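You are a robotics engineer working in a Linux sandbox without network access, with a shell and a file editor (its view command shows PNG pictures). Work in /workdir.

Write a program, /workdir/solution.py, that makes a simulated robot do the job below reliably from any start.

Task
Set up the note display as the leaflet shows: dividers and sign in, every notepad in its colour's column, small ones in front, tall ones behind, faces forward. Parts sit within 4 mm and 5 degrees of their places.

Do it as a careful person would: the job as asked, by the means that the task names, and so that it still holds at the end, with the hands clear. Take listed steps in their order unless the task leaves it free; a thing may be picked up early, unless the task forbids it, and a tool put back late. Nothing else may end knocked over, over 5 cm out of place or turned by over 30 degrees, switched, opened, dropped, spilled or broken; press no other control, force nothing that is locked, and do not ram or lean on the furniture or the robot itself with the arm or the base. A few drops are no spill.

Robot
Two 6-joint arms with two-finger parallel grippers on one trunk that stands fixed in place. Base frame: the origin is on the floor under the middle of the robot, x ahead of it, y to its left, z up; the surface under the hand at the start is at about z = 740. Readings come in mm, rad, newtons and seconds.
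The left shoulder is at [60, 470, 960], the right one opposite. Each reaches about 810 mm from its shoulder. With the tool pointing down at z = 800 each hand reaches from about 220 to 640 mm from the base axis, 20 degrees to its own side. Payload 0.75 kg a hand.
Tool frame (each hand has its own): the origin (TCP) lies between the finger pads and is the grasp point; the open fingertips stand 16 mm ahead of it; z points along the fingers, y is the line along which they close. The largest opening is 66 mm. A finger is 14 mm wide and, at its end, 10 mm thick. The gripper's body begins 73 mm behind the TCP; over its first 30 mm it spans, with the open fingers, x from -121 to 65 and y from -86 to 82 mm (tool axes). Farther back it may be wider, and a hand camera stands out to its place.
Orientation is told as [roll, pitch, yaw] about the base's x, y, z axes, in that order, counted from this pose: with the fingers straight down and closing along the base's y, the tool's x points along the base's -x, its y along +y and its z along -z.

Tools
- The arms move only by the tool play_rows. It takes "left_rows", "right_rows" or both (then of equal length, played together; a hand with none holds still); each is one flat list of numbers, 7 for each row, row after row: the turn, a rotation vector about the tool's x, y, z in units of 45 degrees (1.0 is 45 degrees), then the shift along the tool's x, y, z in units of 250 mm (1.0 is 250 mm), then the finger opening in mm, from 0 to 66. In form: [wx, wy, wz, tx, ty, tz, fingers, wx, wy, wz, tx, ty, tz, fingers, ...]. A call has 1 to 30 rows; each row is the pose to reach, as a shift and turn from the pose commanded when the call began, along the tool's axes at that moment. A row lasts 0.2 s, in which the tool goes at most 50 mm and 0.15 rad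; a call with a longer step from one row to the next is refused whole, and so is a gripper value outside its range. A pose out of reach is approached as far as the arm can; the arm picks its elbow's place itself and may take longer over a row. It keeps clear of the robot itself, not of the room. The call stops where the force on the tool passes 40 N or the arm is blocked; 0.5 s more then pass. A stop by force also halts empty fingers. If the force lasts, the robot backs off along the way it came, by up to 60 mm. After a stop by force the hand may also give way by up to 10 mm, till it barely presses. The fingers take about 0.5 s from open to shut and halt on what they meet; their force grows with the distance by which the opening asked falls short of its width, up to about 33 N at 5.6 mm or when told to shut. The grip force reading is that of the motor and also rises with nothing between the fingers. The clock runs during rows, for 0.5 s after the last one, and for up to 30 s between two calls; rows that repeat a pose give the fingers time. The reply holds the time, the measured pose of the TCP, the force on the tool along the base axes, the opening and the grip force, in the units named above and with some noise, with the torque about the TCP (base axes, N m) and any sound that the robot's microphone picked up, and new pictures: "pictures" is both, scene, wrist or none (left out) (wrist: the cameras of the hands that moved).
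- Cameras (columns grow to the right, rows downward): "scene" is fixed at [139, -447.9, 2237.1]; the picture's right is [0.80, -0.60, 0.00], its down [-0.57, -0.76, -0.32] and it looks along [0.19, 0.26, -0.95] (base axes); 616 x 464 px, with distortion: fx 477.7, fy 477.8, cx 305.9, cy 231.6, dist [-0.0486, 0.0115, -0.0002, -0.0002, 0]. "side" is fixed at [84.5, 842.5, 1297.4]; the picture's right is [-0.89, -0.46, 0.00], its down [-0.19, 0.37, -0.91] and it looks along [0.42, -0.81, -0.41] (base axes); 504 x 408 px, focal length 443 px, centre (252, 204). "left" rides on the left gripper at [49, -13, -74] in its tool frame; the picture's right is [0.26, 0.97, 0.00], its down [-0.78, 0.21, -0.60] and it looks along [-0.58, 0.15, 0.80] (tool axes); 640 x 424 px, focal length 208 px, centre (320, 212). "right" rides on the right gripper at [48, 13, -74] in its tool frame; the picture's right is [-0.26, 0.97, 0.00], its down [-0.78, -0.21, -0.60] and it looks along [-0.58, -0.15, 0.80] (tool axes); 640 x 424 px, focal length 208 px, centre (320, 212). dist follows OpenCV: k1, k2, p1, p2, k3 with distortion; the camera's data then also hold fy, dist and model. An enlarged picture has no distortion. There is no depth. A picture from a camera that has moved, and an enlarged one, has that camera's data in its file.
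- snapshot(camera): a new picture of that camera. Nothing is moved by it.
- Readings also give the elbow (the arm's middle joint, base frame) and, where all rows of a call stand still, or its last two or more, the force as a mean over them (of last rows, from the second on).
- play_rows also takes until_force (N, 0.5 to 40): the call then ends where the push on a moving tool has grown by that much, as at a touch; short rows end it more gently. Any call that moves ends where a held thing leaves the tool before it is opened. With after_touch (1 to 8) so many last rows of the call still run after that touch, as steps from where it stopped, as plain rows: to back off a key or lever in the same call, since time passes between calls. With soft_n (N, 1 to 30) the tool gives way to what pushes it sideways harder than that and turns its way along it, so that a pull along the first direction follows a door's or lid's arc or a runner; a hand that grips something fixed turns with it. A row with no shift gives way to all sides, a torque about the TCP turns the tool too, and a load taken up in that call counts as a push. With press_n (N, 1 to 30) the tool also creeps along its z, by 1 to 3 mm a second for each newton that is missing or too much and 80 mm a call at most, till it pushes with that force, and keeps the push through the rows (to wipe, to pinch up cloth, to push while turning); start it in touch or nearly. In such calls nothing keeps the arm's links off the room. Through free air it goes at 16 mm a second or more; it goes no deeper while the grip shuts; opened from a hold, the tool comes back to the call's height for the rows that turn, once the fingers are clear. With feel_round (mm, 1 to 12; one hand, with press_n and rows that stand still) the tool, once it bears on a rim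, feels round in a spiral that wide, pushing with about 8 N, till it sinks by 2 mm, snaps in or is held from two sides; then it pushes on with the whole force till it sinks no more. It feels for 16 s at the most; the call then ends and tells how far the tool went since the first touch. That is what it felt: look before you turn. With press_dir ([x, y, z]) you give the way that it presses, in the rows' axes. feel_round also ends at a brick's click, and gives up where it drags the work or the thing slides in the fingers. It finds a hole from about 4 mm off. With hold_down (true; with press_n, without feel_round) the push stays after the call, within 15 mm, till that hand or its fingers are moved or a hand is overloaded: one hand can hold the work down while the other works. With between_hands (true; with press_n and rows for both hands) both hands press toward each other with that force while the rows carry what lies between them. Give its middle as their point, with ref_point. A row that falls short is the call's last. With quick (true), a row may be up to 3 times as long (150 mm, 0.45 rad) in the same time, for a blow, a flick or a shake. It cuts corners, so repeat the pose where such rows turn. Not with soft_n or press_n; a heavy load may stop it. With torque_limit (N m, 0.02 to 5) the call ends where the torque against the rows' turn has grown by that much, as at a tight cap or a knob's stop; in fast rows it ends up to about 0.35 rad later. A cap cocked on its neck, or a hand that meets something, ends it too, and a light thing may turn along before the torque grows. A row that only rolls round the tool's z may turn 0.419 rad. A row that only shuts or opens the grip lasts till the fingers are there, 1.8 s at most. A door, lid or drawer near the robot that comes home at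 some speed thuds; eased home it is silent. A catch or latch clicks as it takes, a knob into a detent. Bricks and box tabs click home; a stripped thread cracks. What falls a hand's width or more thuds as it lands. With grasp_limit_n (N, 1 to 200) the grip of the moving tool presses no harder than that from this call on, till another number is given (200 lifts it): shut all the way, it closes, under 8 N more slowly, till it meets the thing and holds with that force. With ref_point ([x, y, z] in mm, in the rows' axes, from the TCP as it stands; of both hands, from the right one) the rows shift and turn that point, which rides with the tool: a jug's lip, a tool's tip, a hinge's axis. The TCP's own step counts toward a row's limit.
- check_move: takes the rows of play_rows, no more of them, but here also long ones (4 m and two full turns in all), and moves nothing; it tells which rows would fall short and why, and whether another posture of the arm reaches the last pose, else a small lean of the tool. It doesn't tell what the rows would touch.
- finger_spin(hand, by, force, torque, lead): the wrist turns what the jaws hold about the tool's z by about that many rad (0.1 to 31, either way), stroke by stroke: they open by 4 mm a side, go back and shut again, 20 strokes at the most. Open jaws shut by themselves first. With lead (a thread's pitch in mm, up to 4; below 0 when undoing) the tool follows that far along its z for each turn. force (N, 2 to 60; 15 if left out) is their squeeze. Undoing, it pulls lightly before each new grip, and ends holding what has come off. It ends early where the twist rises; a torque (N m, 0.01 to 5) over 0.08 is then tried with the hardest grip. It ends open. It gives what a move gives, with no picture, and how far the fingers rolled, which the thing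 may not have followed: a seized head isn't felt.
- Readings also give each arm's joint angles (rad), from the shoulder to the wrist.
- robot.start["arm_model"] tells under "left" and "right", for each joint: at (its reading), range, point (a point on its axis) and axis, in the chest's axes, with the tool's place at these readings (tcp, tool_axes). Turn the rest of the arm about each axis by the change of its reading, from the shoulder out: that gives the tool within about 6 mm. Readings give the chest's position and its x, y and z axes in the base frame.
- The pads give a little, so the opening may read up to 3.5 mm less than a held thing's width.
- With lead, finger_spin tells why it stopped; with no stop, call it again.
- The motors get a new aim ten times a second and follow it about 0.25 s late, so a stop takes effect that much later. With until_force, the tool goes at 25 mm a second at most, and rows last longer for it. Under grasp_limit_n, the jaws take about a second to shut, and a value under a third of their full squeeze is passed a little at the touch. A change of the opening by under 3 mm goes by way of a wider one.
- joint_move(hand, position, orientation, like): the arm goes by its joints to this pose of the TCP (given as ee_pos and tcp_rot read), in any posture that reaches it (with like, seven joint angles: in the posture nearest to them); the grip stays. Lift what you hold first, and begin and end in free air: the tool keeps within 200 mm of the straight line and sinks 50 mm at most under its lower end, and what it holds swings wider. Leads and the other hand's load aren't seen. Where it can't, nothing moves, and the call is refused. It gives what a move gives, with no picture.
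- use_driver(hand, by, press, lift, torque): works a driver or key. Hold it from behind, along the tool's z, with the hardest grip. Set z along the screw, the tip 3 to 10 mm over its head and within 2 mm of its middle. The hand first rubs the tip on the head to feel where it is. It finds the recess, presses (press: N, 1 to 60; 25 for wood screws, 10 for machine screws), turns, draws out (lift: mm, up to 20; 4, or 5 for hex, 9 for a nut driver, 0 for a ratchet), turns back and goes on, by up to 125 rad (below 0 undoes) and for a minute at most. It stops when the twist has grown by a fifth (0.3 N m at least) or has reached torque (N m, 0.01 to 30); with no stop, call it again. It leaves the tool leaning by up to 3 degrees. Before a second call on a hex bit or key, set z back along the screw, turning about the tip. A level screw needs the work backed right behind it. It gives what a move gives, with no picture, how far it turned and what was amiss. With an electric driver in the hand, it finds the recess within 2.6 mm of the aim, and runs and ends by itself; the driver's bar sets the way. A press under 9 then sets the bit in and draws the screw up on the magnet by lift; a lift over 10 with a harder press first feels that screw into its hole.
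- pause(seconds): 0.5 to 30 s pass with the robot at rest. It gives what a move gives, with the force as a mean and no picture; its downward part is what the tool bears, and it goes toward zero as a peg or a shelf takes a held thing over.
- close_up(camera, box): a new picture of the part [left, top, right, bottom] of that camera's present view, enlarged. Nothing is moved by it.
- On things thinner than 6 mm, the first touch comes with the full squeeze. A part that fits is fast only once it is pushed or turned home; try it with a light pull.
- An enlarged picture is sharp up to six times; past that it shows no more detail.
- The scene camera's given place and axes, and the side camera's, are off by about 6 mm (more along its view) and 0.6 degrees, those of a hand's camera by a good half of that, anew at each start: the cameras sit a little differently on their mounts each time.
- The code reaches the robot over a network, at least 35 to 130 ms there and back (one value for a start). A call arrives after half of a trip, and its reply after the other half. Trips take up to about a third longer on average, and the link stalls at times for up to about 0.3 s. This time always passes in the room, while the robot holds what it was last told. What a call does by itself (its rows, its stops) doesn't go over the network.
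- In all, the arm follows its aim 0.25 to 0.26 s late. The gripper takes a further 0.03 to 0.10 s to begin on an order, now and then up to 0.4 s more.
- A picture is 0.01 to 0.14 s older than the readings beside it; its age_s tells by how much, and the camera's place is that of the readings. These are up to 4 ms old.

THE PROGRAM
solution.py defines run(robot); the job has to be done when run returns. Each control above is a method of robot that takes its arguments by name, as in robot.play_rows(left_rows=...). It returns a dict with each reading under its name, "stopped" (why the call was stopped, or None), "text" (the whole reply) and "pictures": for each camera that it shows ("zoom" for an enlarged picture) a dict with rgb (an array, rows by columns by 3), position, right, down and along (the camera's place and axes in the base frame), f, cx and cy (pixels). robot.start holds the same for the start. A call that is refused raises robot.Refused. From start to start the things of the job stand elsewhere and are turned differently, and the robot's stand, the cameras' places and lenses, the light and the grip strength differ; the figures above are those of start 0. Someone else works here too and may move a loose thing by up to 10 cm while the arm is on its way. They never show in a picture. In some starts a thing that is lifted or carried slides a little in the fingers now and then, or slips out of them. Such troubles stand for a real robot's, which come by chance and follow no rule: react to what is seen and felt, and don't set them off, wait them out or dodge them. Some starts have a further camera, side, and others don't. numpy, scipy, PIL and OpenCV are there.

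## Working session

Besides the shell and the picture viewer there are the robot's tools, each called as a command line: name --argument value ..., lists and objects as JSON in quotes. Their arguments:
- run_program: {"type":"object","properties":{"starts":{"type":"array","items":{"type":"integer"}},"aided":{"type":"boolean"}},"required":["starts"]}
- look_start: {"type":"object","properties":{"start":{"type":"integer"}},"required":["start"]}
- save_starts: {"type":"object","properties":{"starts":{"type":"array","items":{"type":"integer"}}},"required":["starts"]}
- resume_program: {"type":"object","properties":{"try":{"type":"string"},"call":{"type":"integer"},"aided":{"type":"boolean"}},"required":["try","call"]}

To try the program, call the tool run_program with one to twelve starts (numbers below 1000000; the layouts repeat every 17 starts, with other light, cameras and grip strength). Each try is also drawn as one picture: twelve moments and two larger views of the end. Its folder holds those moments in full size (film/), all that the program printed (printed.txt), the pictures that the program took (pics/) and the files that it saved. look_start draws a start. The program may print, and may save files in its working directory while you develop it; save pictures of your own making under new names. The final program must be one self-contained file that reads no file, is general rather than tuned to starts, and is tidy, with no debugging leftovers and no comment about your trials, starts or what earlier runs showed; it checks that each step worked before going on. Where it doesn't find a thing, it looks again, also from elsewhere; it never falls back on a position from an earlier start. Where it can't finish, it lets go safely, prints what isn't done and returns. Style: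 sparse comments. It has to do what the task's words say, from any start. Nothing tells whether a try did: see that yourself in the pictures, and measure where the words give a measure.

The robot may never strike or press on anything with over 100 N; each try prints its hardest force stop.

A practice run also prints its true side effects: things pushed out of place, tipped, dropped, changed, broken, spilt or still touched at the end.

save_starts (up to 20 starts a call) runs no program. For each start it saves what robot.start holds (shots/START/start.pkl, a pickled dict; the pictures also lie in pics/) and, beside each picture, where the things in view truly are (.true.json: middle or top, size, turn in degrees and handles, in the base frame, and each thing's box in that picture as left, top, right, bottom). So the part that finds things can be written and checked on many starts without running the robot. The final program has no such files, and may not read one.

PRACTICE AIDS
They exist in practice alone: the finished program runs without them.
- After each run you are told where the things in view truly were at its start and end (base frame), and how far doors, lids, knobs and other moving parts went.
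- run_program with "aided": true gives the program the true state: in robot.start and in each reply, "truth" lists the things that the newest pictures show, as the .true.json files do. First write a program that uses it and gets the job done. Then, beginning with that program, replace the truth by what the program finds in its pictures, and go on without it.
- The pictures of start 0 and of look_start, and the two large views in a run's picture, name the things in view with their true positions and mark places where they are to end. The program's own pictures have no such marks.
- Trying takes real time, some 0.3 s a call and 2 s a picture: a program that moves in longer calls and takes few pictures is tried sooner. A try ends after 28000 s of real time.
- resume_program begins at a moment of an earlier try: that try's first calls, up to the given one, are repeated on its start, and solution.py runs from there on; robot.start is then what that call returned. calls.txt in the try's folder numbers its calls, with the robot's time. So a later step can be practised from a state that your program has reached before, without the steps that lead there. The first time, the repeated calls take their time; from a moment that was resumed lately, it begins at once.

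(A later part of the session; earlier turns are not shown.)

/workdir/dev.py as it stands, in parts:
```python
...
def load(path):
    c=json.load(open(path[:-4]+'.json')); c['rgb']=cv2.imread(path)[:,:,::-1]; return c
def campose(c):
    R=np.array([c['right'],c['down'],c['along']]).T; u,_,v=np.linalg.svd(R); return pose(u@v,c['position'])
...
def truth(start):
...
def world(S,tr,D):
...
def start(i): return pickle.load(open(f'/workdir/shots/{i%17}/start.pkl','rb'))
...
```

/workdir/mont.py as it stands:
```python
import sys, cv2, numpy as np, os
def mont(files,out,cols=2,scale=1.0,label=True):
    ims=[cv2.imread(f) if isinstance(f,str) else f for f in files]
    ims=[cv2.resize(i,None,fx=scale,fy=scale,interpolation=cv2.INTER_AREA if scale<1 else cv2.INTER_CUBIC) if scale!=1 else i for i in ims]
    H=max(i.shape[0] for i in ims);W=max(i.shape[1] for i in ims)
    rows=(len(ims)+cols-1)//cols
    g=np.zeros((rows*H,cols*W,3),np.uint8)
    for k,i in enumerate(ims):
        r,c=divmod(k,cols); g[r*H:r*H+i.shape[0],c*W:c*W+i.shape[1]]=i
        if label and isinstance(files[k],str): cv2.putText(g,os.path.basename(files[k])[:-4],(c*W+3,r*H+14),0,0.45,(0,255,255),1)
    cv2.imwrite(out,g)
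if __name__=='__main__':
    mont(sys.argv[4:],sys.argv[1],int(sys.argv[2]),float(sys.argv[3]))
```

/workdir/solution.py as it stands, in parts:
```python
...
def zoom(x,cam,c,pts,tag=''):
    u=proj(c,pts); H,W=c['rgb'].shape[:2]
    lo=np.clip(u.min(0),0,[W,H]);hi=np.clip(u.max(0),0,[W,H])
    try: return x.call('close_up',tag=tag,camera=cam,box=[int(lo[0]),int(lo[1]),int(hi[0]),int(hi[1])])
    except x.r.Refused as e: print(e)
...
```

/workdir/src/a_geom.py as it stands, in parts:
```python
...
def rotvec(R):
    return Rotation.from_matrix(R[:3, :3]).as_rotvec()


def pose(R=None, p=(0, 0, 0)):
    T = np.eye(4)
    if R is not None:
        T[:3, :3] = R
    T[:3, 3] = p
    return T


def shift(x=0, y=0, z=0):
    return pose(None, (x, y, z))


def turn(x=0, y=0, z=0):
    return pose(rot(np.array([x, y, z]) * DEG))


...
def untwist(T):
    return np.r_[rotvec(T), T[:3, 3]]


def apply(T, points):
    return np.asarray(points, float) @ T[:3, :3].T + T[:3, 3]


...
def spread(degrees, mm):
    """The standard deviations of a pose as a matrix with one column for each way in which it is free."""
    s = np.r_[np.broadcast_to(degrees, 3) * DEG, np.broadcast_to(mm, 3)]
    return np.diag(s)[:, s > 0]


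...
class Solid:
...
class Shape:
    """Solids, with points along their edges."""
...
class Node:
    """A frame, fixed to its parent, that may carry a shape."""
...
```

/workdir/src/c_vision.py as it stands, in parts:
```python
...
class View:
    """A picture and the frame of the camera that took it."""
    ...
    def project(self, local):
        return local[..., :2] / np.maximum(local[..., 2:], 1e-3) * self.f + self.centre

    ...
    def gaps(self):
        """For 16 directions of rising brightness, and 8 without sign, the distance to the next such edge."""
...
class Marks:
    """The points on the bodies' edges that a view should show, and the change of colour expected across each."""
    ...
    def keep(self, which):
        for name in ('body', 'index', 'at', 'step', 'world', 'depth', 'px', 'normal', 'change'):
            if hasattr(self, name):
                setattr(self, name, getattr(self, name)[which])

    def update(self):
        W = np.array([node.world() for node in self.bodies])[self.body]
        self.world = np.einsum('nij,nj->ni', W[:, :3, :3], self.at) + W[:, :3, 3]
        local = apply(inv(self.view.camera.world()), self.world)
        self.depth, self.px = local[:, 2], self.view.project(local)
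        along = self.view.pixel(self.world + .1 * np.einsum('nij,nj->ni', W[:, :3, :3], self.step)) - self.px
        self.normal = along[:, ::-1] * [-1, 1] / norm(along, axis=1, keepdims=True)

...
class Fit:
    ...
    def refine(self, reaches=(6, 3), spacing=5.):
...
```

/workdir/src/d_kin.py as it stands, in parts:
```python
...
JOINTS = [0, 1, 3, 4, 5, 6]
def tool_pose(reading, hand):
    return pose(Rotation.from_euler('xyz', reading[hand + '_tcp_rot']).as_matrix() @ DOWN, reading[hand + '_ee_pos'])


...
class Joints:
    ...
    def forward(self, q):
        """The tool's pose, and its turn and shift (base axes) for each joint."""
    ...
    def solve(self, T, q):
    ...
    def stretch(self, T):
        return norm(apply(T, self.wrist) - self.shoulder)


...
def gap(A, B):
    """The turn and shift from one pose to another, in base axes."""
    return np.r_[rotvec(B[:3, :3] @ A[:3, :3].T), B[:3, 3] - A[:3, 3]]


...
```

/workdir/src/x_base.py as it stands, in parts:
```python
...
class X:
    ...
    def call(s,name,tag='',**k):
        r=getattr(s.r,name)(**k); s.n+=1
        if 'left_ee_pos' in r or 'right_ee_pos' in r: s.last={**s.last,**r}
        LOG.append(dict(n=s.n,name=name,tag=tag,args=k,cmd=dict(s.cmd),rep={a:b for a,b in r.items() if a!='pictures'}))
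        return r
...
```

```bash
cd /workdir; cat > src/b_model.py <<'E'


# ---------------------------------------------------------------- the things
# A part's frame: origin in the middle of its lower edge, x through it (its face looks along -x), z up.

TABLE = 740.
PITCH = 88.1
ROWS = {'tall': (29.8, 50.), 'square': (-10.2, 30.), 'small': (-50.2, 10.)}
HEIGHTS = {'tall': (101.5, 132.3), 'square': (76.6, 100.7), 'small': (51.8, 75.7)}
COLOURS = ('yellow', 'blue', 'green', 'pink')


def display_shape():
    inner, outer = 173.2, 179.4
    solids = [box((-76, -69.7), (-outer, outer), (0, 31.7), 'case'), box((68, 74.3), (-outer, outer), (0, 172.1), 'case'),
              box((-69.7, 68), (-inner, inner), (0, 10.2), 'floor'), box((79.9, 85), (-106.8, 106.8), (144.2, 172.1), 'case'),
              box((-76.3, -76), (-inner, inner), (5, 28.7), 'label', False)]
    wall = ((-69.7, 0), (-69.7, 39.5), (20.4, 91.4), (68, 107), (68, 0))
    for k in (-1, 1):
        solids.append(Solid([(x, k * y, z) for x, z in wall for y in (inner, outer)], 'case'))
        solids.append(box((74.3, 79.9), (k * 101, k * 106.8), (144.2, 172.1), 'case'))
    for c in range(4):
        y = (inner - c * PITCH, inner - c * PITCH - 82.1)
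        for x, h in (((-69.7, -56.8), 29.3), ((-43.7, -16.8), 49.1), ((-3.7, 23.2), 69), ((36.3, 68), 93.6)):
            solids.append(box(x, y, (10.2, h), 'case'))
        solids += [box((-16.8, -3.7), y, (10.2, 29.8), 'floor'), box((23.2, 36.3), y, (10.2, 49.9), 'floor')]
    return Shape(solids)


def pad_shape(kind):
    block, top = HEIGHTS[kind]
    x = 4.9 if kind == 'tall' else 2.3
    return Shape([box((-4.7, 4.4), (-38, 38), (1, block), 'paper'),
                  box((x - .2, x + .2), (-39.7, 39.7), (block + (2.4 if kind == 'tall' else .7), top), 'white')])


def finger_shape(k):
    blade = [(x, k * y, 16) for x in (-5, 5) for y in (-.1, 1.7)] + [(x, k * y, -36) for x in (-23, 16) for y in (5, 27)]
    root = [(x, k * y, z) for z, xs, ys in ((-34, (-25, 20), (3.5, 26)), (-45, (-31, 27), (4, 29)), (-74, (-31, 28), (6, 29)))
            for x in xs for y in ys]
    return Shape([Solid(blade, 'finger'), Solid(root, 'mask', False)])


SHAPES = {kind: pad_shape(kind) for kind in ROWS}
SHAPES.update({
    'display': display_shape(),
    'divider': Shape([Solid([(x, y, z) for x in (-2.4, 2.4) for y, z in
                             ((-68.2, 0), (-68.2, 45.1), (11.1, 104.1), (67.6, 116.7), (67.6, 0))], 'white')]),
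    'sign': Shape([box((-2, 2), (-99.6, 99.6), (0, 84.2), 'white'), box((-2.1, -2), (-99.6, 99.6), (0, 84.2), 'print', False)]),
    'pad rack': Shape([box((-117.9, 121.9), (-47.9, 47.9), (0, 23.3), 'rack')]
                      + [box((x - 7.1, x + 8.5), (-41.7, 41.7), (22.3, 23.35), 'hole') for x in range(-100, 101, 40)]),
    'divider rack': Shape([box((-42.9, 42.9), (-76, 79), (0, 21), 'rack')]),
    'sign rack': Shape([box((-24.9, 24.9), (-109.9, 109.9), (0, 19.3), 'rack')]),
})
E
cat > /tmp/t1.py <<'E'
exec(open('/workdir/dev.py').read()); exec(open('/workdir/src/b_model.py').read())
def comb(view,root,bodies,xs,ys,yaws,step=4.,count=3):
    grid=np.array(list(itertools.product(np.arange(*xs,step),np.arange(*ys,step),[0])),np.float32)
    middle=grid.mean(0); C=view.camera.world(); gaps=view.gaps(); found=[]
    radius=.6*step*view.f/norm(C[:3,3]-middle-TABLE*UP)
    table=np.exp(-.5*(np.arange(256)/4/radius)**2).astype(np.float32)
    for yaw in yaws:
        root.T=shift(middle[0],middle[1],TABLE)@turn(z=yaw)
        m=Marks(view,bodies,7.); m.keep(np.random.default_rng(0).permutation(len(m.px))[:220])
        bright=m.change.mean(1)
        kind=np.round((np.arctan2(m.normal[:,1],m.normal[:,0])+np.pi*(bright<0))/(np.pi/8)).astype(int)%16
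        kind=np.where(np.abs(bright)>.25,kind,16+kind%8)
        px=view.project(apply(inv(C),m.world).astype(np.float32)+((grid-middle)@C[:3,:3]).astype(np.float32)[:,None])
        x,y=(np.clip(px[...,i]+1.5,0,view.size[i]+1).astype(np.int32) for i in(0,1))
        r=table[gaps[kind,y,x]].mean(1)
        found+=[(r[i],*grid[i,:2],yaw) for i in np.argsort(-r)[:30]]
    kept=[]
    for r,x,y,yaw in sorted(found,reverse=True):
        if all(np.hypot(x-a,y-b)+2*abs(yaw-c)>14 for a,b,c in kept): kept.append((x,y,yaw))
        if len(kept)==count: break
    res=[]
    for x,y,yaw in kept:
        root.T=shift(x,y,TABLE)@turn(z=yaw)
        f=Fit([view],bodies,[(root,spread((.5,.5,3),(5,5,5)))]).refine((5,3,3)); res.append((f.score,root.T))
    res.sort(key=lambda r:-r[0]); root.T=res[0][1]
    return [round(r[0],2) for r in res]
S=SHAPES
out={}
for run in sorted(glob.glob('runs/00[78]_start*'),key=lambda r:int(r.split('start')[1])):
    st=int(run.split('start')[1]); Z=[load(f) for f in sorted(glob.glob(run+'/pics/*zoom.png'))]
    cam=Node(campose(Z[0])); V=[View(z,cam) for z in Z]; tr=truth(st); t=time.time(); line=f'{st:2d}'
    D=Node(np.eye(4),None,S['display']); sc=comb(V[1],D,[D],(420,600),(-260,-20),(-6,-3,0,3,6)); line+=f' D {np.round(D.T[:3,3])} {np.degrees(rotvec(D.T))[2]:.1f} {sc}'
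    dx,dy=D.T[:2,3]; out[st]=D.T
    for n,v,ys in(('L',V[0],(dy+220,dy+320)),('R',V[2],(dy-320,dy-220))):
        R=Node(np.eye(4),None,S['pad rack']); B=[R]+[Node(shift(-100+40*i,0,6),R,S[('small','square','tall')[i//2]]) for i in range(6)]
        sc=comb(v,R,B,(dx-160,dx+60),ys,range(-12,13,3),count=5); e=untwist(inv(tr[n])@R.T); line+=f' {n} {np.round(e[3:5])} {np.degrees(e[2]):.0f} {sc[:2]}'
    R=Node(np.eye(4),None,S['divider rack']); B=[R]+[Node(shift(-30+30*i,0,6),R,S['divider']) for i in range(3)]
    sc=comb(V[2],R,B,(300,660),(dy-480,dy-320),range(-140,-39,4),count=5); e=untwist(inv(tr['V'])@R.T); line+=f' V {np.round(e[3:5])} {np.degrees(e[2]):.0f} {sc[:2]}'
    R=Node(np.eye(4),None,S['sign rack']); B=[R,Node(shift(0,0,6),R,S['sign'])]
    sc=comb(V[0],R,B,(320,600),(dy+320,dy+480),range(50,131,3),count=5); e=untwist(inv(tr['S'])@R.T); line+=f' S {np.round(e[3:5])} {np.degrees(e[2]):.0f} {sc[:2]}'
    print(line.replace('np.float64','').replace('(','').replace(')','').replace('.]',']').replace('. ',' '),f'{time.time()-t:.1f}s',flush=True)
pickle.dump(out,open('D.pkl','wb'))
E
python3 /tmp/t1.py
```

```text
 0 D [538 -76 739] -0.2 [0.81, 0.64, 0.64] L [13 13] -0 [0.8, 0.79] R [11 13] -0 [0.7, 0.68] V [-14  11] 0 [0.8, 0.8] S [17 -9] 0 [0.81, 0.73] 5.3s
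 1 D [ 487 -132  730] 0.3 [0.8, 0.62, 0.61] L [10  8] 0 [0.73, 0.71] R [13  8] 0 [0.71, 0.71] V [-10  12] 0 [0.8, 0.75] S [ 7 -9] 0 [0.81, 0.76] 4.5s
 2 D [ 473 -182  738] -0.3 [0.81, 0.68, 0.66] L [-1  2] -1 [0.69, 0.65] R [-4  7] -0 [0.72, 0.72] V [-11  -1] -1 [0.79, 0.79] S [7 3] 0 [0.79, 0.77] 4.8s
 3 D [534 -82 743] -0.1 [0.8, 0.61, 0.54] L [7 9] 0 [0.78, 0.78] R [8 8] -0 [0.79, 0.76] V [-11   2] -0 [0.76, 0.76] S [10 -9] 0 [0.85, 0.72] 6.1s
 4 D [463 -93 737] -0.3 [0.83, 0.65, 0.65] L [-9 -4] -0 [0.73, 0.73] R [-11  -1] -1 [0.73, 0.71] V [ -4 -12] -0 [0.8, 0.79] S [-4  8] -0 [0.86, 0.73] 5.2s
 5 D [ 429 -138  744] -0.6 [0.83, 0.68, 0.66] L [7 8] -1 [0.67, 0.66] R [1 2] -1 [0.7, 0.69] V [-1 -1] -0 [0.81, 0.81] S [ 0 -7] -0 [0.53, 0.5] 4.6s
 6 D [530 -81 743] 0.5 [0.81, 0.68, 0.65] L [ 3 15] 0 [0.64, 0.64] R [10 10] 1 [0.71, 0.54] V [-11   8] 1 [0.84, 0.84] S [10  3] 1 [0.76, 0.76] 5.2s
 7 D [420 -94 744] 0.6 [0.77, 0.65, 0.64] L [-6  1] 1 [0.64, 0.59] R [-1 -4] 1 [0.7, 0.61] V [4 1] 0 [0.8, 0.8] S [-3  5] 0 [0.71, 0.7] 4.9s
 8 D [516 -81 746] 0.2 [0.77, 0.66, 0.65] L [-8  3] 0 [0.64, 0.58] R [-7  8] 0 [0.68, 0.56] V [-11  -5] 1 [0.8, 0.8] S [11  4] 0 [0.79, 0.73] 5.4s
 9 D [520 -76 742] 0.6 [0.77, 0.62, 0.6] L [-8 18] 1 [0.67, 0.65] R [-2 12] 1 [0.71, 0.69] V [-17   3] 1 [0.8, 0.8] S [12 14] 1 [0.63, 0.61] 5.3s
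10 D [ 476 -140  750] 0.1 [0.81, 0.63, 0.61] L [ 1 -0] 0 [0.65, 0.63] R [2 1] -0 [0.69, 0.63] V [-1  2] -0 [0.76, 0.76] S [1 0] 1 [0.82, 0.7] 6.0s
11 D [526 -92 723] 0.2 [0.8, 0.66, 0.61] L [-0 -3] 0 [0.73, 0.6] R [ 1 -2] 0 [0.74, 0.68] V [-1  2] -0 [0.84, 0.82] S [-6 -2] 0 [0.83, 0.78] 7.1s
12 D [ 472 -135  747] -0.3 [0.81, 0.66, 0.65] L [-1  5] -0 [0.71, 0.71] R [-4  5] -1 [0.73, 0.7] V [-4 -6] -0 [0.8, 0.8] S [6 1] -1 [0.83, 0.74] 6.7s
13 D [ 480 -135  737] 0.5 [0.8, 0.62, 0.6] L [2 4] 1 [0.72, 0.72] R [ 6 -1] 1 [0.67, 0.67] V [-4  8] 0 [0.74, 0.66] S [ 3 -2] 1 [0.84, 0.68] 6.8s
14 D [ 515 -102  746] 0.4 [0.82, 0.64, 0.6] L [-12 -13] 0 [0.79, 0.78] R [ -9 -12] 0 [0.78, 0.78] V [13 -7] 0 [0.85, 0.84] S [-12  13] 1 [0.83, 0.75] 5.9s
15 D [514 -74 738] -0.1 [0.81, 0.61, 0.58] L [-11  16] -0 [0.7, 0.62] R [-12  17] 0 [0.68, 0.68] V [-17 -10] -0 [0.72, 0.69] S [19  9] -0 [0.82, 0.68] 5.3s
16 D [529 -84 737] 0.3 [0.8, 0.61, 0.59] L [2 5] 0 [0.8, 0.8] R [4 5] 0 [0.75, 0.74] V [-7 -0] 0 [0.82, 0.82] S [ 4 -1] -0 [0.87, 0.68] 5.1s
17 D [538 -91 749] -0.2 [0.81, 0.64, 0.63] L [13 -1] -0 [0.76, 0.63] R [11 -1] -0 [0.71, 0.66] V [ 1 10] 0 [0.77, 0.74] S [  5 -13] 0 [0.8, 0.68] 6.3s
18 D [ 485 -146  743] -0.4 [0.81, 0.64, 0.63] L [13 -7] -0 [0.69, 0.6] R [ 8 -7] -1 [0.61, 0.59] V [5 8] -0 [0.76, 0.66] S [ -5 -13] -0 [0.8, 0.68] 6.0s
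19 D [ 480 -183  738] 0.1 [0.79, 0.61, 0.59] L [4 8] -0 [0.67, 0.64] R [4 8] 0 [0.7, 0.7] V [-8  7] -0 [0.83, 0.83] S [ 8 -0] 1 [0.82, 0.75] 6.2s
```

```bash
cd /workdir; cat > /tmp/t2.py <<'E'
exec(open('/workdir/dev.py').read())
import matplotlib; matplotlib.use('Agg'); import matplotlib.pyplot as plt
fig,ax=plt.subplots(2,3,figsize=(15,8))
for st,mk in((3,'o'),(4,'x'),(14,'+')):
  L=pickle.load(open(f'runs/006_start{st}/log.pkl','rb')); s0=start(st)
  for h in('right','left'):
    K=Joints(s0,h); prev=None; err=[]
    for e in L:
        r=e['rep']
        if h+'_ee_pos' not in r: continue
        q=np.array(r[h+'_joint angles'])[JOINTS]; T=tool_pose(r,h); F,J=K.forward(q); err.append(gap(F,T))
        if prev is not None and (h+'_rows' in e['args'] or e['args'].get('hand')==h):
            C=pose(e['cmd'][h][1],e['cmd'][h][0]); d=np.linalg.solve(J,gap(C,T))*1e3; dq=(q-prev)*1e3
            wr=apply(T,K.wrist); g=np.array([np.cross(J[:3,j],wr-(T[:3,3]-np.cross(J[3:,j],J[:3,j])*0))[2] for j in range(6)])
            lever=J[5]+np.cross(J[:3].T,(wr-T[:3,3])*.7)[:,2]
            if K.stretch(C)<600:
              for j in range(6):
                if abs(dq[j])>6: ax.flat[j].plot(lever[j] if j else q[j],d[j],mk,color=('r' if dq[j]>0 else 'b') if h=='right' else('m' if dq[j]>0 else 'c'),ms=3+2*(abs(dq[j])>40))
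        prev=q
    print(st,h,np.round(np.abs(err).max(0)*[1e3,1e3,1e3,1,1,1],2))
print(L[5]['rep']['text']); print(L[6]['rep']['right_joint angles'],L[6]['rep']['right_tcp_rot'],L[6]['rep']['right_ee_pos'])
plt.tight_layout(); plt.savefig('v/a.png',dpi=70)
E
python3 /tmp/t2.py
```

```text
Traceback (most recent call last):
  File "/tmp/t2.py", line 2, in <module>
    import matplotlib; matplotlib.use('Agg'); import matplotlib.pyplot as plt
    ^^^^^^^^^^^^^^^^^
ModuleNotFoundError: No module named 'matplotlib'
```

```bash
cd /workdir; cat > plt.py <<'E'
import numpy as np,cv2
COL=dict(r=(0,0,255),b=(255,0,0),m=(200,0,200),c=(200,160,0),g=(0,150,0),k=(0,0,0),o=(0,140,255))
def panels(P,out,cols=3,w=380,h=240,titles=None):
    ims=[]
    for k,pts in enumerate(P):
        im=np.full((h,w,3),255,np.uint8)
        if pts:
            a=np.array([p[:2] for p in pts],float); lo,hi=a.min(0),a.max(0); hi=np.maximum(hi,lo+1e-6)
            f=lambda v:(int(40+(v[0]-lo[0])/(hi[0]-lo[0])*(w-50)),int(h-20-(v[1]-lo[1])/(hi[1]-lo[1])*(h-35)))
            for t in np.linspace(0,1,5):
                v=lo+t*(hi-lo); x,y=f(v); cv2.line(im,(40,y),(w-10,y),(225,)*3); cv2.putText(im,'%.3g'%v[1],(0,y+3),0,.33,0); cv2.putText(im,'%.3g'%v[0],(x-14,h-5),0,.33,0)
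            for p in pts: cv2.circle(im,f(p),2,COL[p[2]],-1 if len(p)<4 or p[3] else 1,cv2.LINE_AA)
        cv2.putText(im,str(titles[k] if titles else k),(w//2,10),0,.4,0); ims.append(im)
    while len(ims)%cols: ims.append(np.full((h,w,3),255,np.uint8))
    cv2.imwrite(out,np.vstack([np.hstack(ims[i:i+cols]) for i in range(0,len(ims),cols)]))
E
sed -i 's/^import matplotlib.*/from plt import panels/; s/^fig,ax=.*/P=[[] for _ in range(6)]/; s/ax.flat\[j\].plot(.*/P[j].append((lever[j] if j else q[j],d[j],("r" if dq[j]>0 else "b") if h=="right" else("m" if dq[j]>0 else "c"),abs(dq[j])>40))/; s/^plt.tight.*/panels(P,"v\/a.png")/' /tmp/t2.py; PYTHONPATH=. python3 /tmp/t2.py
```

```text
Traceback (most recent call last):
  File "/tmp/t2.py", line 1, in <module>
    exec(open('/workdir/dev.py').read())
    ~~~~^^^^^^^^^^^^^^^^^^^^^^^^^^^^^^^^
  File "<string>", line 2, in <module>
  File "<string>", line 8, in <module>
ModuleNotFoundError: No module named 'cv2'
```

View /workdir/v/a.png

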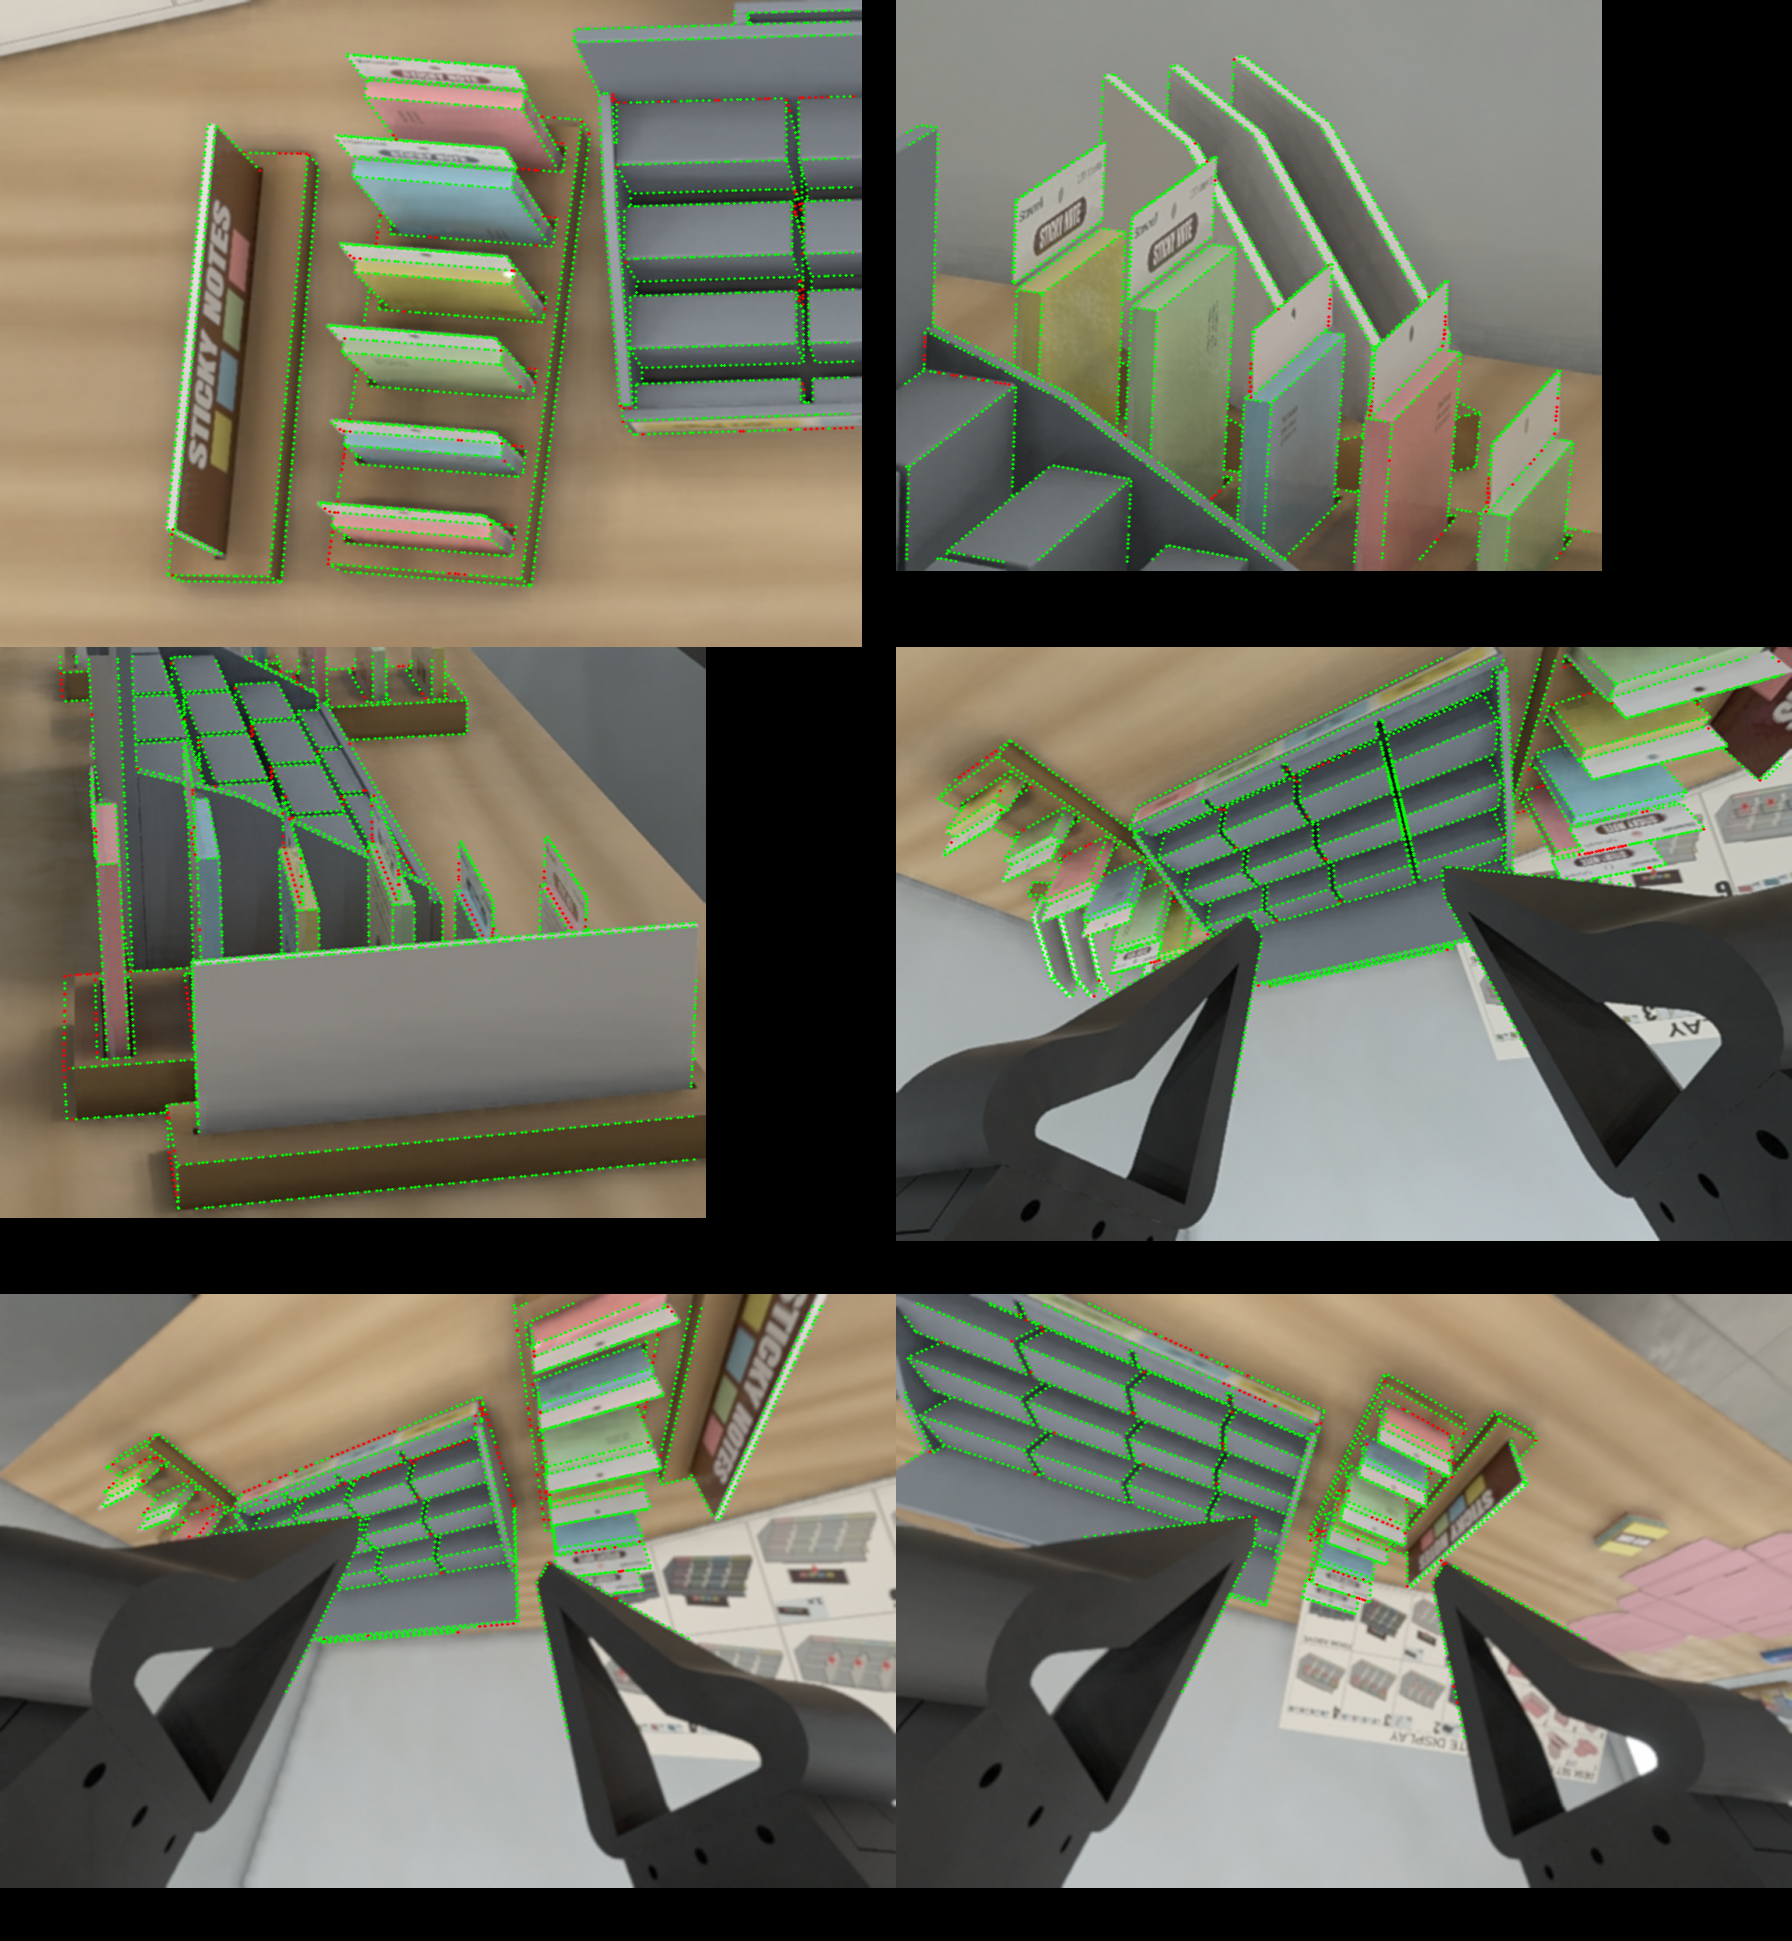

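```bash
cd /workdir; sed -i '1s/^/import sys; sys.path.insert(0,"\/workdir")\n/' dev.py; python3 /tmp/t2.py
```

```text
3 right [2.55 2.78 3.27 0.75 0.96 0.82]
3 left [2.15 3.15 3.22 0.71 1.05 1.07]
4 right [2.12 2.51 3.   0.83 0.78 0.97]
4 left [2.84 2.53 2.69 0.84 0.94 1.02]
14 right [2.78 2.11 2.6  0.88 1.09 0.92]
14 left [3.15 2.19 2.56 0.78 1.19 0.98]
clock: 10.3
left_ee_pos: [131.1, 197.6, 1092.4]
left_tcp_rot: [0.007, 0.028, -1.046]
left_ft_force: [1.6, -8.1, 2.2]
left_ft_torque: [0.05, 0.07, 0.05]
left_opening: 66.1
left_finger_force: 0.0
left_joint angles: [1.316, -0.234, 0.0, 1.716, 0.0, 1.688, 0.269]
left_elbow: [55.7, 478.7, 1266.8]
right_ee_pos: [557.4, -282.0, 981.6]
right_tcp_rot: [0.016, -0.544, 0.648]
right_ft_force: [19.9, 6.2, 0.9]
right_ft_torque: [-0.15, 0.41, 0.12]
right_opening: 66.2
right_finger_force: 0.1
right_joint angles: [0.288, 0.297, 0.0, 1.534, 0.272, 0.82, -0.501]
right_elbow: [197.2, -429.6, 1227.3]
right joints allow a turn about the tool's z of: [3.491, -2.443]
chest position: [0.2, 0.1, 960.1]
chest axes: [[1.0, 0.0, 0.0], [0.0, 1.0, 0.0], [0.0, 0.0, 1.0]]
[0.286, 0.298, 0.0, 1.333, 0.103, 1.494, -1.271] [0.015, -0.103, 1.548] [484.1, -323.8, 1012.3]
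```

View /workdir/v/a.png

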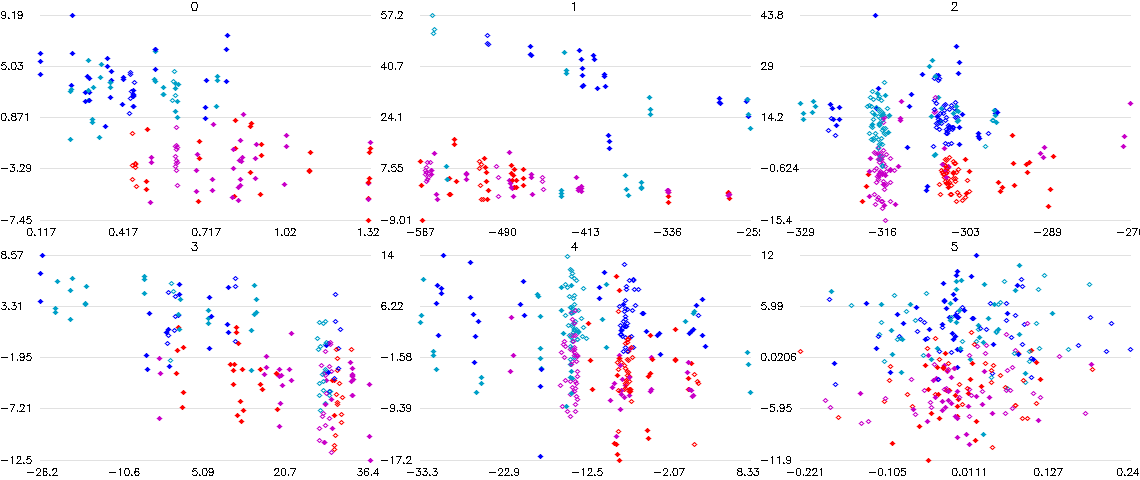

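```bash
cd /workdir; cat > /tmp/t3.py <<'E'
exec(open('/workdir/dev.py').read())
st=3;h='right'
L=pickle.load(open(f'runs/006_start{st}/log.pkl','rb')); K=Joints(start(st),h); T0=None
for e in L[28:62]:
    r=e['rep']
    if h+'_rows' not in e['args']: continue
    q=np.array(r[h+'_joint angles'])[JOINTS]; T=tool_pose(r,h); F,J=K.forward(q); C=pose(e['cmd'][h][1],e['cmd'][h][0])
    if T0 is None: T0=C;J0=J
    a=np.linalg.solve(J0,gap(T0,C))*1e3; b=np.linalg.solve(J0,gap(T0,T))*1e3
    print(e['n'],len(e['args'][h+'_rows'])//7,np.round(a).astype(int),np.round(b).astype(int),np.round(b-a).astype(int),np.round(J.T@np.r_[np.array(r[h+'_ft_torque'])*1e3,r[h+'_ft_force']]/1e3,1))
E
python3 /tmp/t3.py
```

```text
29 2 [0 0 0 0 0 0] [ 0 25 -8 -7  8  7] [ 0 25 -8 -7  8  7] [-0.6 -1.8 -3.5  0.7 -1.8 -0. ]
30 2 [  3 -10  17   1  -7  -2] [ 1 24 14 -7 -2  7] [-1 34 -3 -9  6  9] [-1.8 -1.2 -4.4  0.5 -2.8 -0. ]
31 2 [  5 -20  34   3 -14  -4] [ 4 26 26 -7 -6  6] [-1 46 -8 -9  8 10] [-2.7 -0.5 -5.   0.4 -3.7  0. ]
32 2 [ 10 -36  62   5 -26  -7] [  7  10  54  -6 -16   1] [ -3  46  -7 -11  11   8] [-2.5 -0.1 -5.1  0.3 -3.9 -0. ]
33 2 [  3 -10  17   1  -7  -2] [  5  10  29  -5 -10   2] [ 3 19 12 -6 -3  3] [ 1.6  2.   4.4 -0.7  2.5 -0. ]
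34 2 [ 4 -8 14  1 -7  0] [ 5  9 27 -6 -9  2] [ 1 17 13 -7 -1  1] [ 1.2  2.4  4.7 -0.8  2.5 -0.1]
35 2 [ 6 -7 11  0 -7  3] [ 5  9 26 -5 -8  3] [-1 16 15 -5 -1  0] [ 1.3  2.3  4.3 -0.7  2.3 -0. ]
36 2 [ 8 -5  9  0 -7  5] [ 5 10 24 -5 -7  5] [-3 15 15 -5  0  0] [ 1.5  1.9  4.4 -0.6  2.6  0. ]
37 2 [12 -2  3 -1 -7 10] [ 9  9 16 -6 -9 13] [-2 10 12 -5 -2  3] [ 1.   1.7  5.  -0.8  3.1  0. ]
38 2 [17  3 -5 -3 -8 16] [14 10  9 -8 -8 19] [-3  7 14 -5  0  2] [ 1.8  1.7  5.2 -0.7  3.3 -0. ]
39 2 [15  1 -2 -2 -8 14] [14 10  8 -6 -7 16] [-2  9 10 -3  1  2] [ 0.9  0.1  1.7 -0.   1.4  0. ]
40 2 [12 -2  3 -1 -7 10] [14 11  6 -8 -6 18] [ 3 13  3 -7  2  8] [-0.3 -1.7 -1.5  0.3 -0.6  0. ]
41 2 [ 8 -5  9  0 -7  5] [11 11 10 -7 -6 11] [ 3 16  1 -6  1  6] [-0.2 -1.9 -3.3  0.7 -1.8  0. ]
42 2 [  3 -10  17   1  -7  -2] [ 5 11 11 -6 -7  5] [ 3 21 -5 -8  0  7] [-0.3 -1.5 -2.7  0.5 -1.7 -0. ]
43 2 [ -3 -15  25   3  -7  -9] [ 1 12 21 -6 -6 -4] [ 4 26 -4 -9  1  5] [-0.9 -1.2 -3.5  0.5 -2.2 -0. ]
44 2 [-12 -23  39   6  -7 -20] [ -8  11  31  -3  -3 -13] [ 4 34 -8 -8  3  7] [-1.2 -0.6 -3.8  0.4 -2.9 -0. ]
45 2 [  3 -10  17   1  -7  -2] [ 0 11 28 -2 -6 -5] [-3 21 12 -4  2 -3] [ 1.   2.4  4.6 -0.8  2.7 -0. ]
46 2 [  3 -11  15   1  -5   0] [ 0 10 28 -3 -6 -3] [-2 21 13 -3 -1 -3] [ 1.   2.1  3.2 -0.4  1.7  0. ]
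47 2 [  3 -12  13   0  -2   2] [ 1 11 25 -3 -5 -1] [-2 23 13 -3 -2 -3] [ 0.8  2.9  4.4 -0.9  2.1 -0. ]
48 2 [  3 -12  11  -1   0   3] [ 1 10 26 -2 -7  0] [-2 22 15 -1 -7 -4] [ 1.3  2.3  4.2 -0.6  2.2  0. ]
49 2 [  3 -14   7  -2   5   7] [ 2 12 19 -5  0  7] [-1 25 12 -3 -5  0] [ 0.9  2.7  4.4 -0.8  2.1  0. ]
50 2 [  3 -16   0  -4  12  12] [ 1 10 14 -6  7  8] [-1 27 14 -1 -5 -4] [ 1.   2.8  4.2 -0.7  2.  -0. ]
51 2 [  3 -16   3  -4   9  10] [ 2  9 14 -6  6  9] [-1 25 12 -3 -4 -1] [ 0.9  1.5  2.5 -0.3  1.2  0. ]
52 2 [  3 -14   7  -2   5   7] [ 2 10 13 -7  6 10] [ 0 24  6 -5  1  3] [ 0.1  1.   1.9 -0.4  1.3  0. ]
53 2 [  3 -12  11  -1   0   3] [ 2 12  9 -6  5  8] [-1 24 -1 -5  5  4] [-0.5 -1.2 -1.9  0.4 -0.8  0. ]
54 2 [  3 -10  17   1  -7  -2] [ 2 11 13 -5 -4  2] [-1 20 -4 -6  4  4] [-1.3 -2.2 -3.5  0.4 -1.6 -0. ]
55 2 [  3  -7  23   3 -14  -7] [  3  10  21  -4 -12  -3] [ 0 17 -2 -8  2  4] [-1.  -2.1 -3.1  0.4 -1.3 -0. ]
56 2 [  3  -3  33   7 -26 -16] [  2   9  36   1 -26 -15] [ 0 13  3 -6  0  1] [-0.4 -1.9 -2.8  0.5 -1.1 -0. ]
57 2 [  3 -10  17   1  -7  -2] [  2  11  27   0 -10  -5] [-1 21 10 -1 -3 -3] [ 1.5  1.5  4.1 -0.5  2.4  0. ]
58 2 [  1 -11  20   8 -10  -7] [  2  11  27   0 -11  -4] [ 1 22  6 -8 -1  3] [ 1.1  2.   3.8 -0.5  2.   0. ]
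59 2 [  0 -12  24  14 -13 -12] [  2  10  27   8 -11  -8] [ 2 21  3 -6  1  5] [ 0.8  0.3  1.5 -0.3  1.  -0. ]
60 2 [ -3 -13  29  23 -16 -20] [  0  12  27  19 -14 -22] [ 2 25 -2 -3  2 -3] [-0.5 -1.9 -3.8  0.7 -2.  -0. ]
61 2 [ -8 -16  41  44 -25 -37] [ -5   9  43  36 -24 -39] [ 2 25  2 -7  1 -2] [-1.6 -1.7 -4.   0.5 -2.3 -0. ]
62 2 [ -5 -14  35  33 -21 -28] [ -7  10  42  32 -21 -27] [-2 24  7 -1  0  1] [ 0.6  1.6  1.9 -0.3  0.6 -0. ]
```

```bash
cd /workdir; cat > /tmp/t4.py <<'E'
exec(open('/workdir/dev.py').read())
from scipy.optimize import minimize
rec=pickle.load(open('rec006.pkl','rb')); data=[]
for (st,h),rs in rec.items():
    K=Joints(start(st),h); o=[]
    for r in rs:
        T0,T,e=r[:3]; q=K.solve(T0,K.at.copy()) if h+'_joint angles' not in e['rep'] else np.array(e['rep'][h+'_joint angles'])[JOINTS]
        o.append((q,T0,K.forward(q)[1],gap(T0,T)))
    data.append(o); print(st,h,len(o),end='; ')
def skew(v): return np.cross(np.eye(3),v)
def build(o,p):
    F=[];L=[]
    for q,T,J,y in o:
        B=np.eye(6); B[3:,:3]=-skew(T[:3,3]-[450,0,740]); M=np.kron(np.eye(2),T[:3,:3])
        F.append(np.c_[J*p[0],B*np.repeat([p[1],p[2]],3),M*np.repeat([p[3],p[4]],3)]); L.append(np.c_[J*p[5],np.diag(np.repeat([p[6],p[7]],3))])
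    F=np.vstack(F);L=np.vstack(L); Q=np.array([a[0] for a in o])*[1,1,1,.5,.5,.3]; d=norm(Q[:,None]-Q,axis=2)/p[8]
    k=(1+d)*np.exp(-d)
    return F@F.T+np.kron(k,np.ones((6,6)))*(L@L.T)+np.diag(np.tile(np.repeat([p[9],p[10]],3),len(o))**2)
def nll(x):
    s=0
    for o in data:
        K=build(o,np.exp(x)); y=np.concatenate([a[3] for a in o]); c=np.linalg.cholesky(K); s+=np.log(np.diag(c)).sum()+.5*np.sum(np.linalg.solve(c,y)**2)
    return s
x0=np.log([.035,.008,8,.008,1,.005,.003,1,.5,.002,.3]); r=minimize(nll,x0,method='L-BFGS-B',options=dict(maxiter=25)); p=np.exp(r.x); print(); print(np.round(p,4))
for o in data[::2]:
    K=build(o,p); y=np.concatenate([a[3] for a in o]); out=[]
    for i in range(1,len(o)):
        e=y[6*i:6*i+6]-K[6*i:6*i+6,:6*i]@np.linalg.solve(K[:6*i,:6*i],y[:6*i]); out.append('%.1f/%.1f'%(np.degrees(norm(e[:3])),norm(e[3:])))
    print(' '.join(out))
E
python3 /tmp/t4.py
```

```text
Traceback (most recent call last):
  File "/tmp/t4.py", line 7, in <module>
    T0,T,e=r[:3]; q=K.solve(T0,K.at.copy()) if h+'_joint angles' not in e['rep'] else np.array(e['rep'][h+'_joint angles'])[JOINTS]
           ~^^^^
KeyError: slice(None, 3, None)
```

```bash
cd /workdir; python3 -c "
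import pickle;r=pickle.load(open('rec006.pkl','rb'));a=list(r.values())[0][0];print({k:type(v) for k,v in a.items()})"
```

```text
{'e': <class 'dict'>, 'p': <class 'str'>, 'T0': <class 'numpy.ndarray'>, 'T': <class 'numpy.ndarray'>, 'score': <class 'numpy.float64'>, 'M': <class 'numpy.ndarray'>, 'M1': <class 'numpy.ndarray'>, 'L': <class 'numpy.ndarray'>}
```

```bash
cd /workdir; sed -i "s/T0,T,e=r\[:3\]/T0,T,e=r['T0'],r['T'],r['e']/" /tmp/t4.py; python3 /tmp/t4.py
```

```text
3 right 32; 3 left 17; 4 right 32; 4 left 17; 14 right 32; 14 left 17; 
[0.0275 0.0031 3.4504 0.01   2.588  0.0013 0.0058 0.8541 0.1717 0.0009 0.1782]
0.5/3.9 0.4/3.5 0.2/0.8 0.1/1.0 0.2/1.4 0.3/2.4 0.0/0.5 0.2/1.0 0.2/1.2 0.2/0.3 0.1/0.7 0.2/1.0 0.1/0.5 0.3/0.7 0.1/0.5 0.2/0.7 0.3/0.4 0.1/0.4 0.1/0.3 0.1/0.2 0.1/0.2 0.1/0.3 0.0/0.3 0.0/0.3 0.2/0.7 0.3/0.8 0.1/0.4 0.1/0.3 0.1/0.4 0.1/0.1 0.1/0.2
0.7/1.8 0.8/2.1 0.4/1.2 0.3/2.0 0.2/1.0 0.3/2.0 0.1/0.3 0.1/0.5 0.5/1.7 0.4/1.0 0.1/0.8 0.0/0.4 0.2/0.3 0.2/0.7 0.2/0.8 0.2/0.5 0.1/0.5 0.1/0.6 0.1/0.1 0.1/0.3 0.1/0.1 0.2/1.1 0.1/0.2 0.2/0.3 0.1/0.2 0.1/0.1 0.1/0.1 0.1/0.1 0.1/0.3 0.0/0.3 0.0/0.3
0.4/3.9 0.5/2.3 0.4/1.1 0.1/1.1 0.3/1.2 0.4/1.7 0.1/0.8 0.2/0.9 0.3/1.3 0.2/0.6 0.1/0.3 0.2/0.6 0.3/0.9 0.1/0.3 0.2/0.9 0.1/0.6 0.2/0.6 0.1/0.2 0.1/0.5 0.1/0.4 0.1/0.3 0.0/0.3 0.1/0.5 0.1/0.3 0.1/0.2 0.2/1.0 0.1/0.3 0.1/0.2 0.1/0.7 0.1/0.2 0.1/0.2
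```

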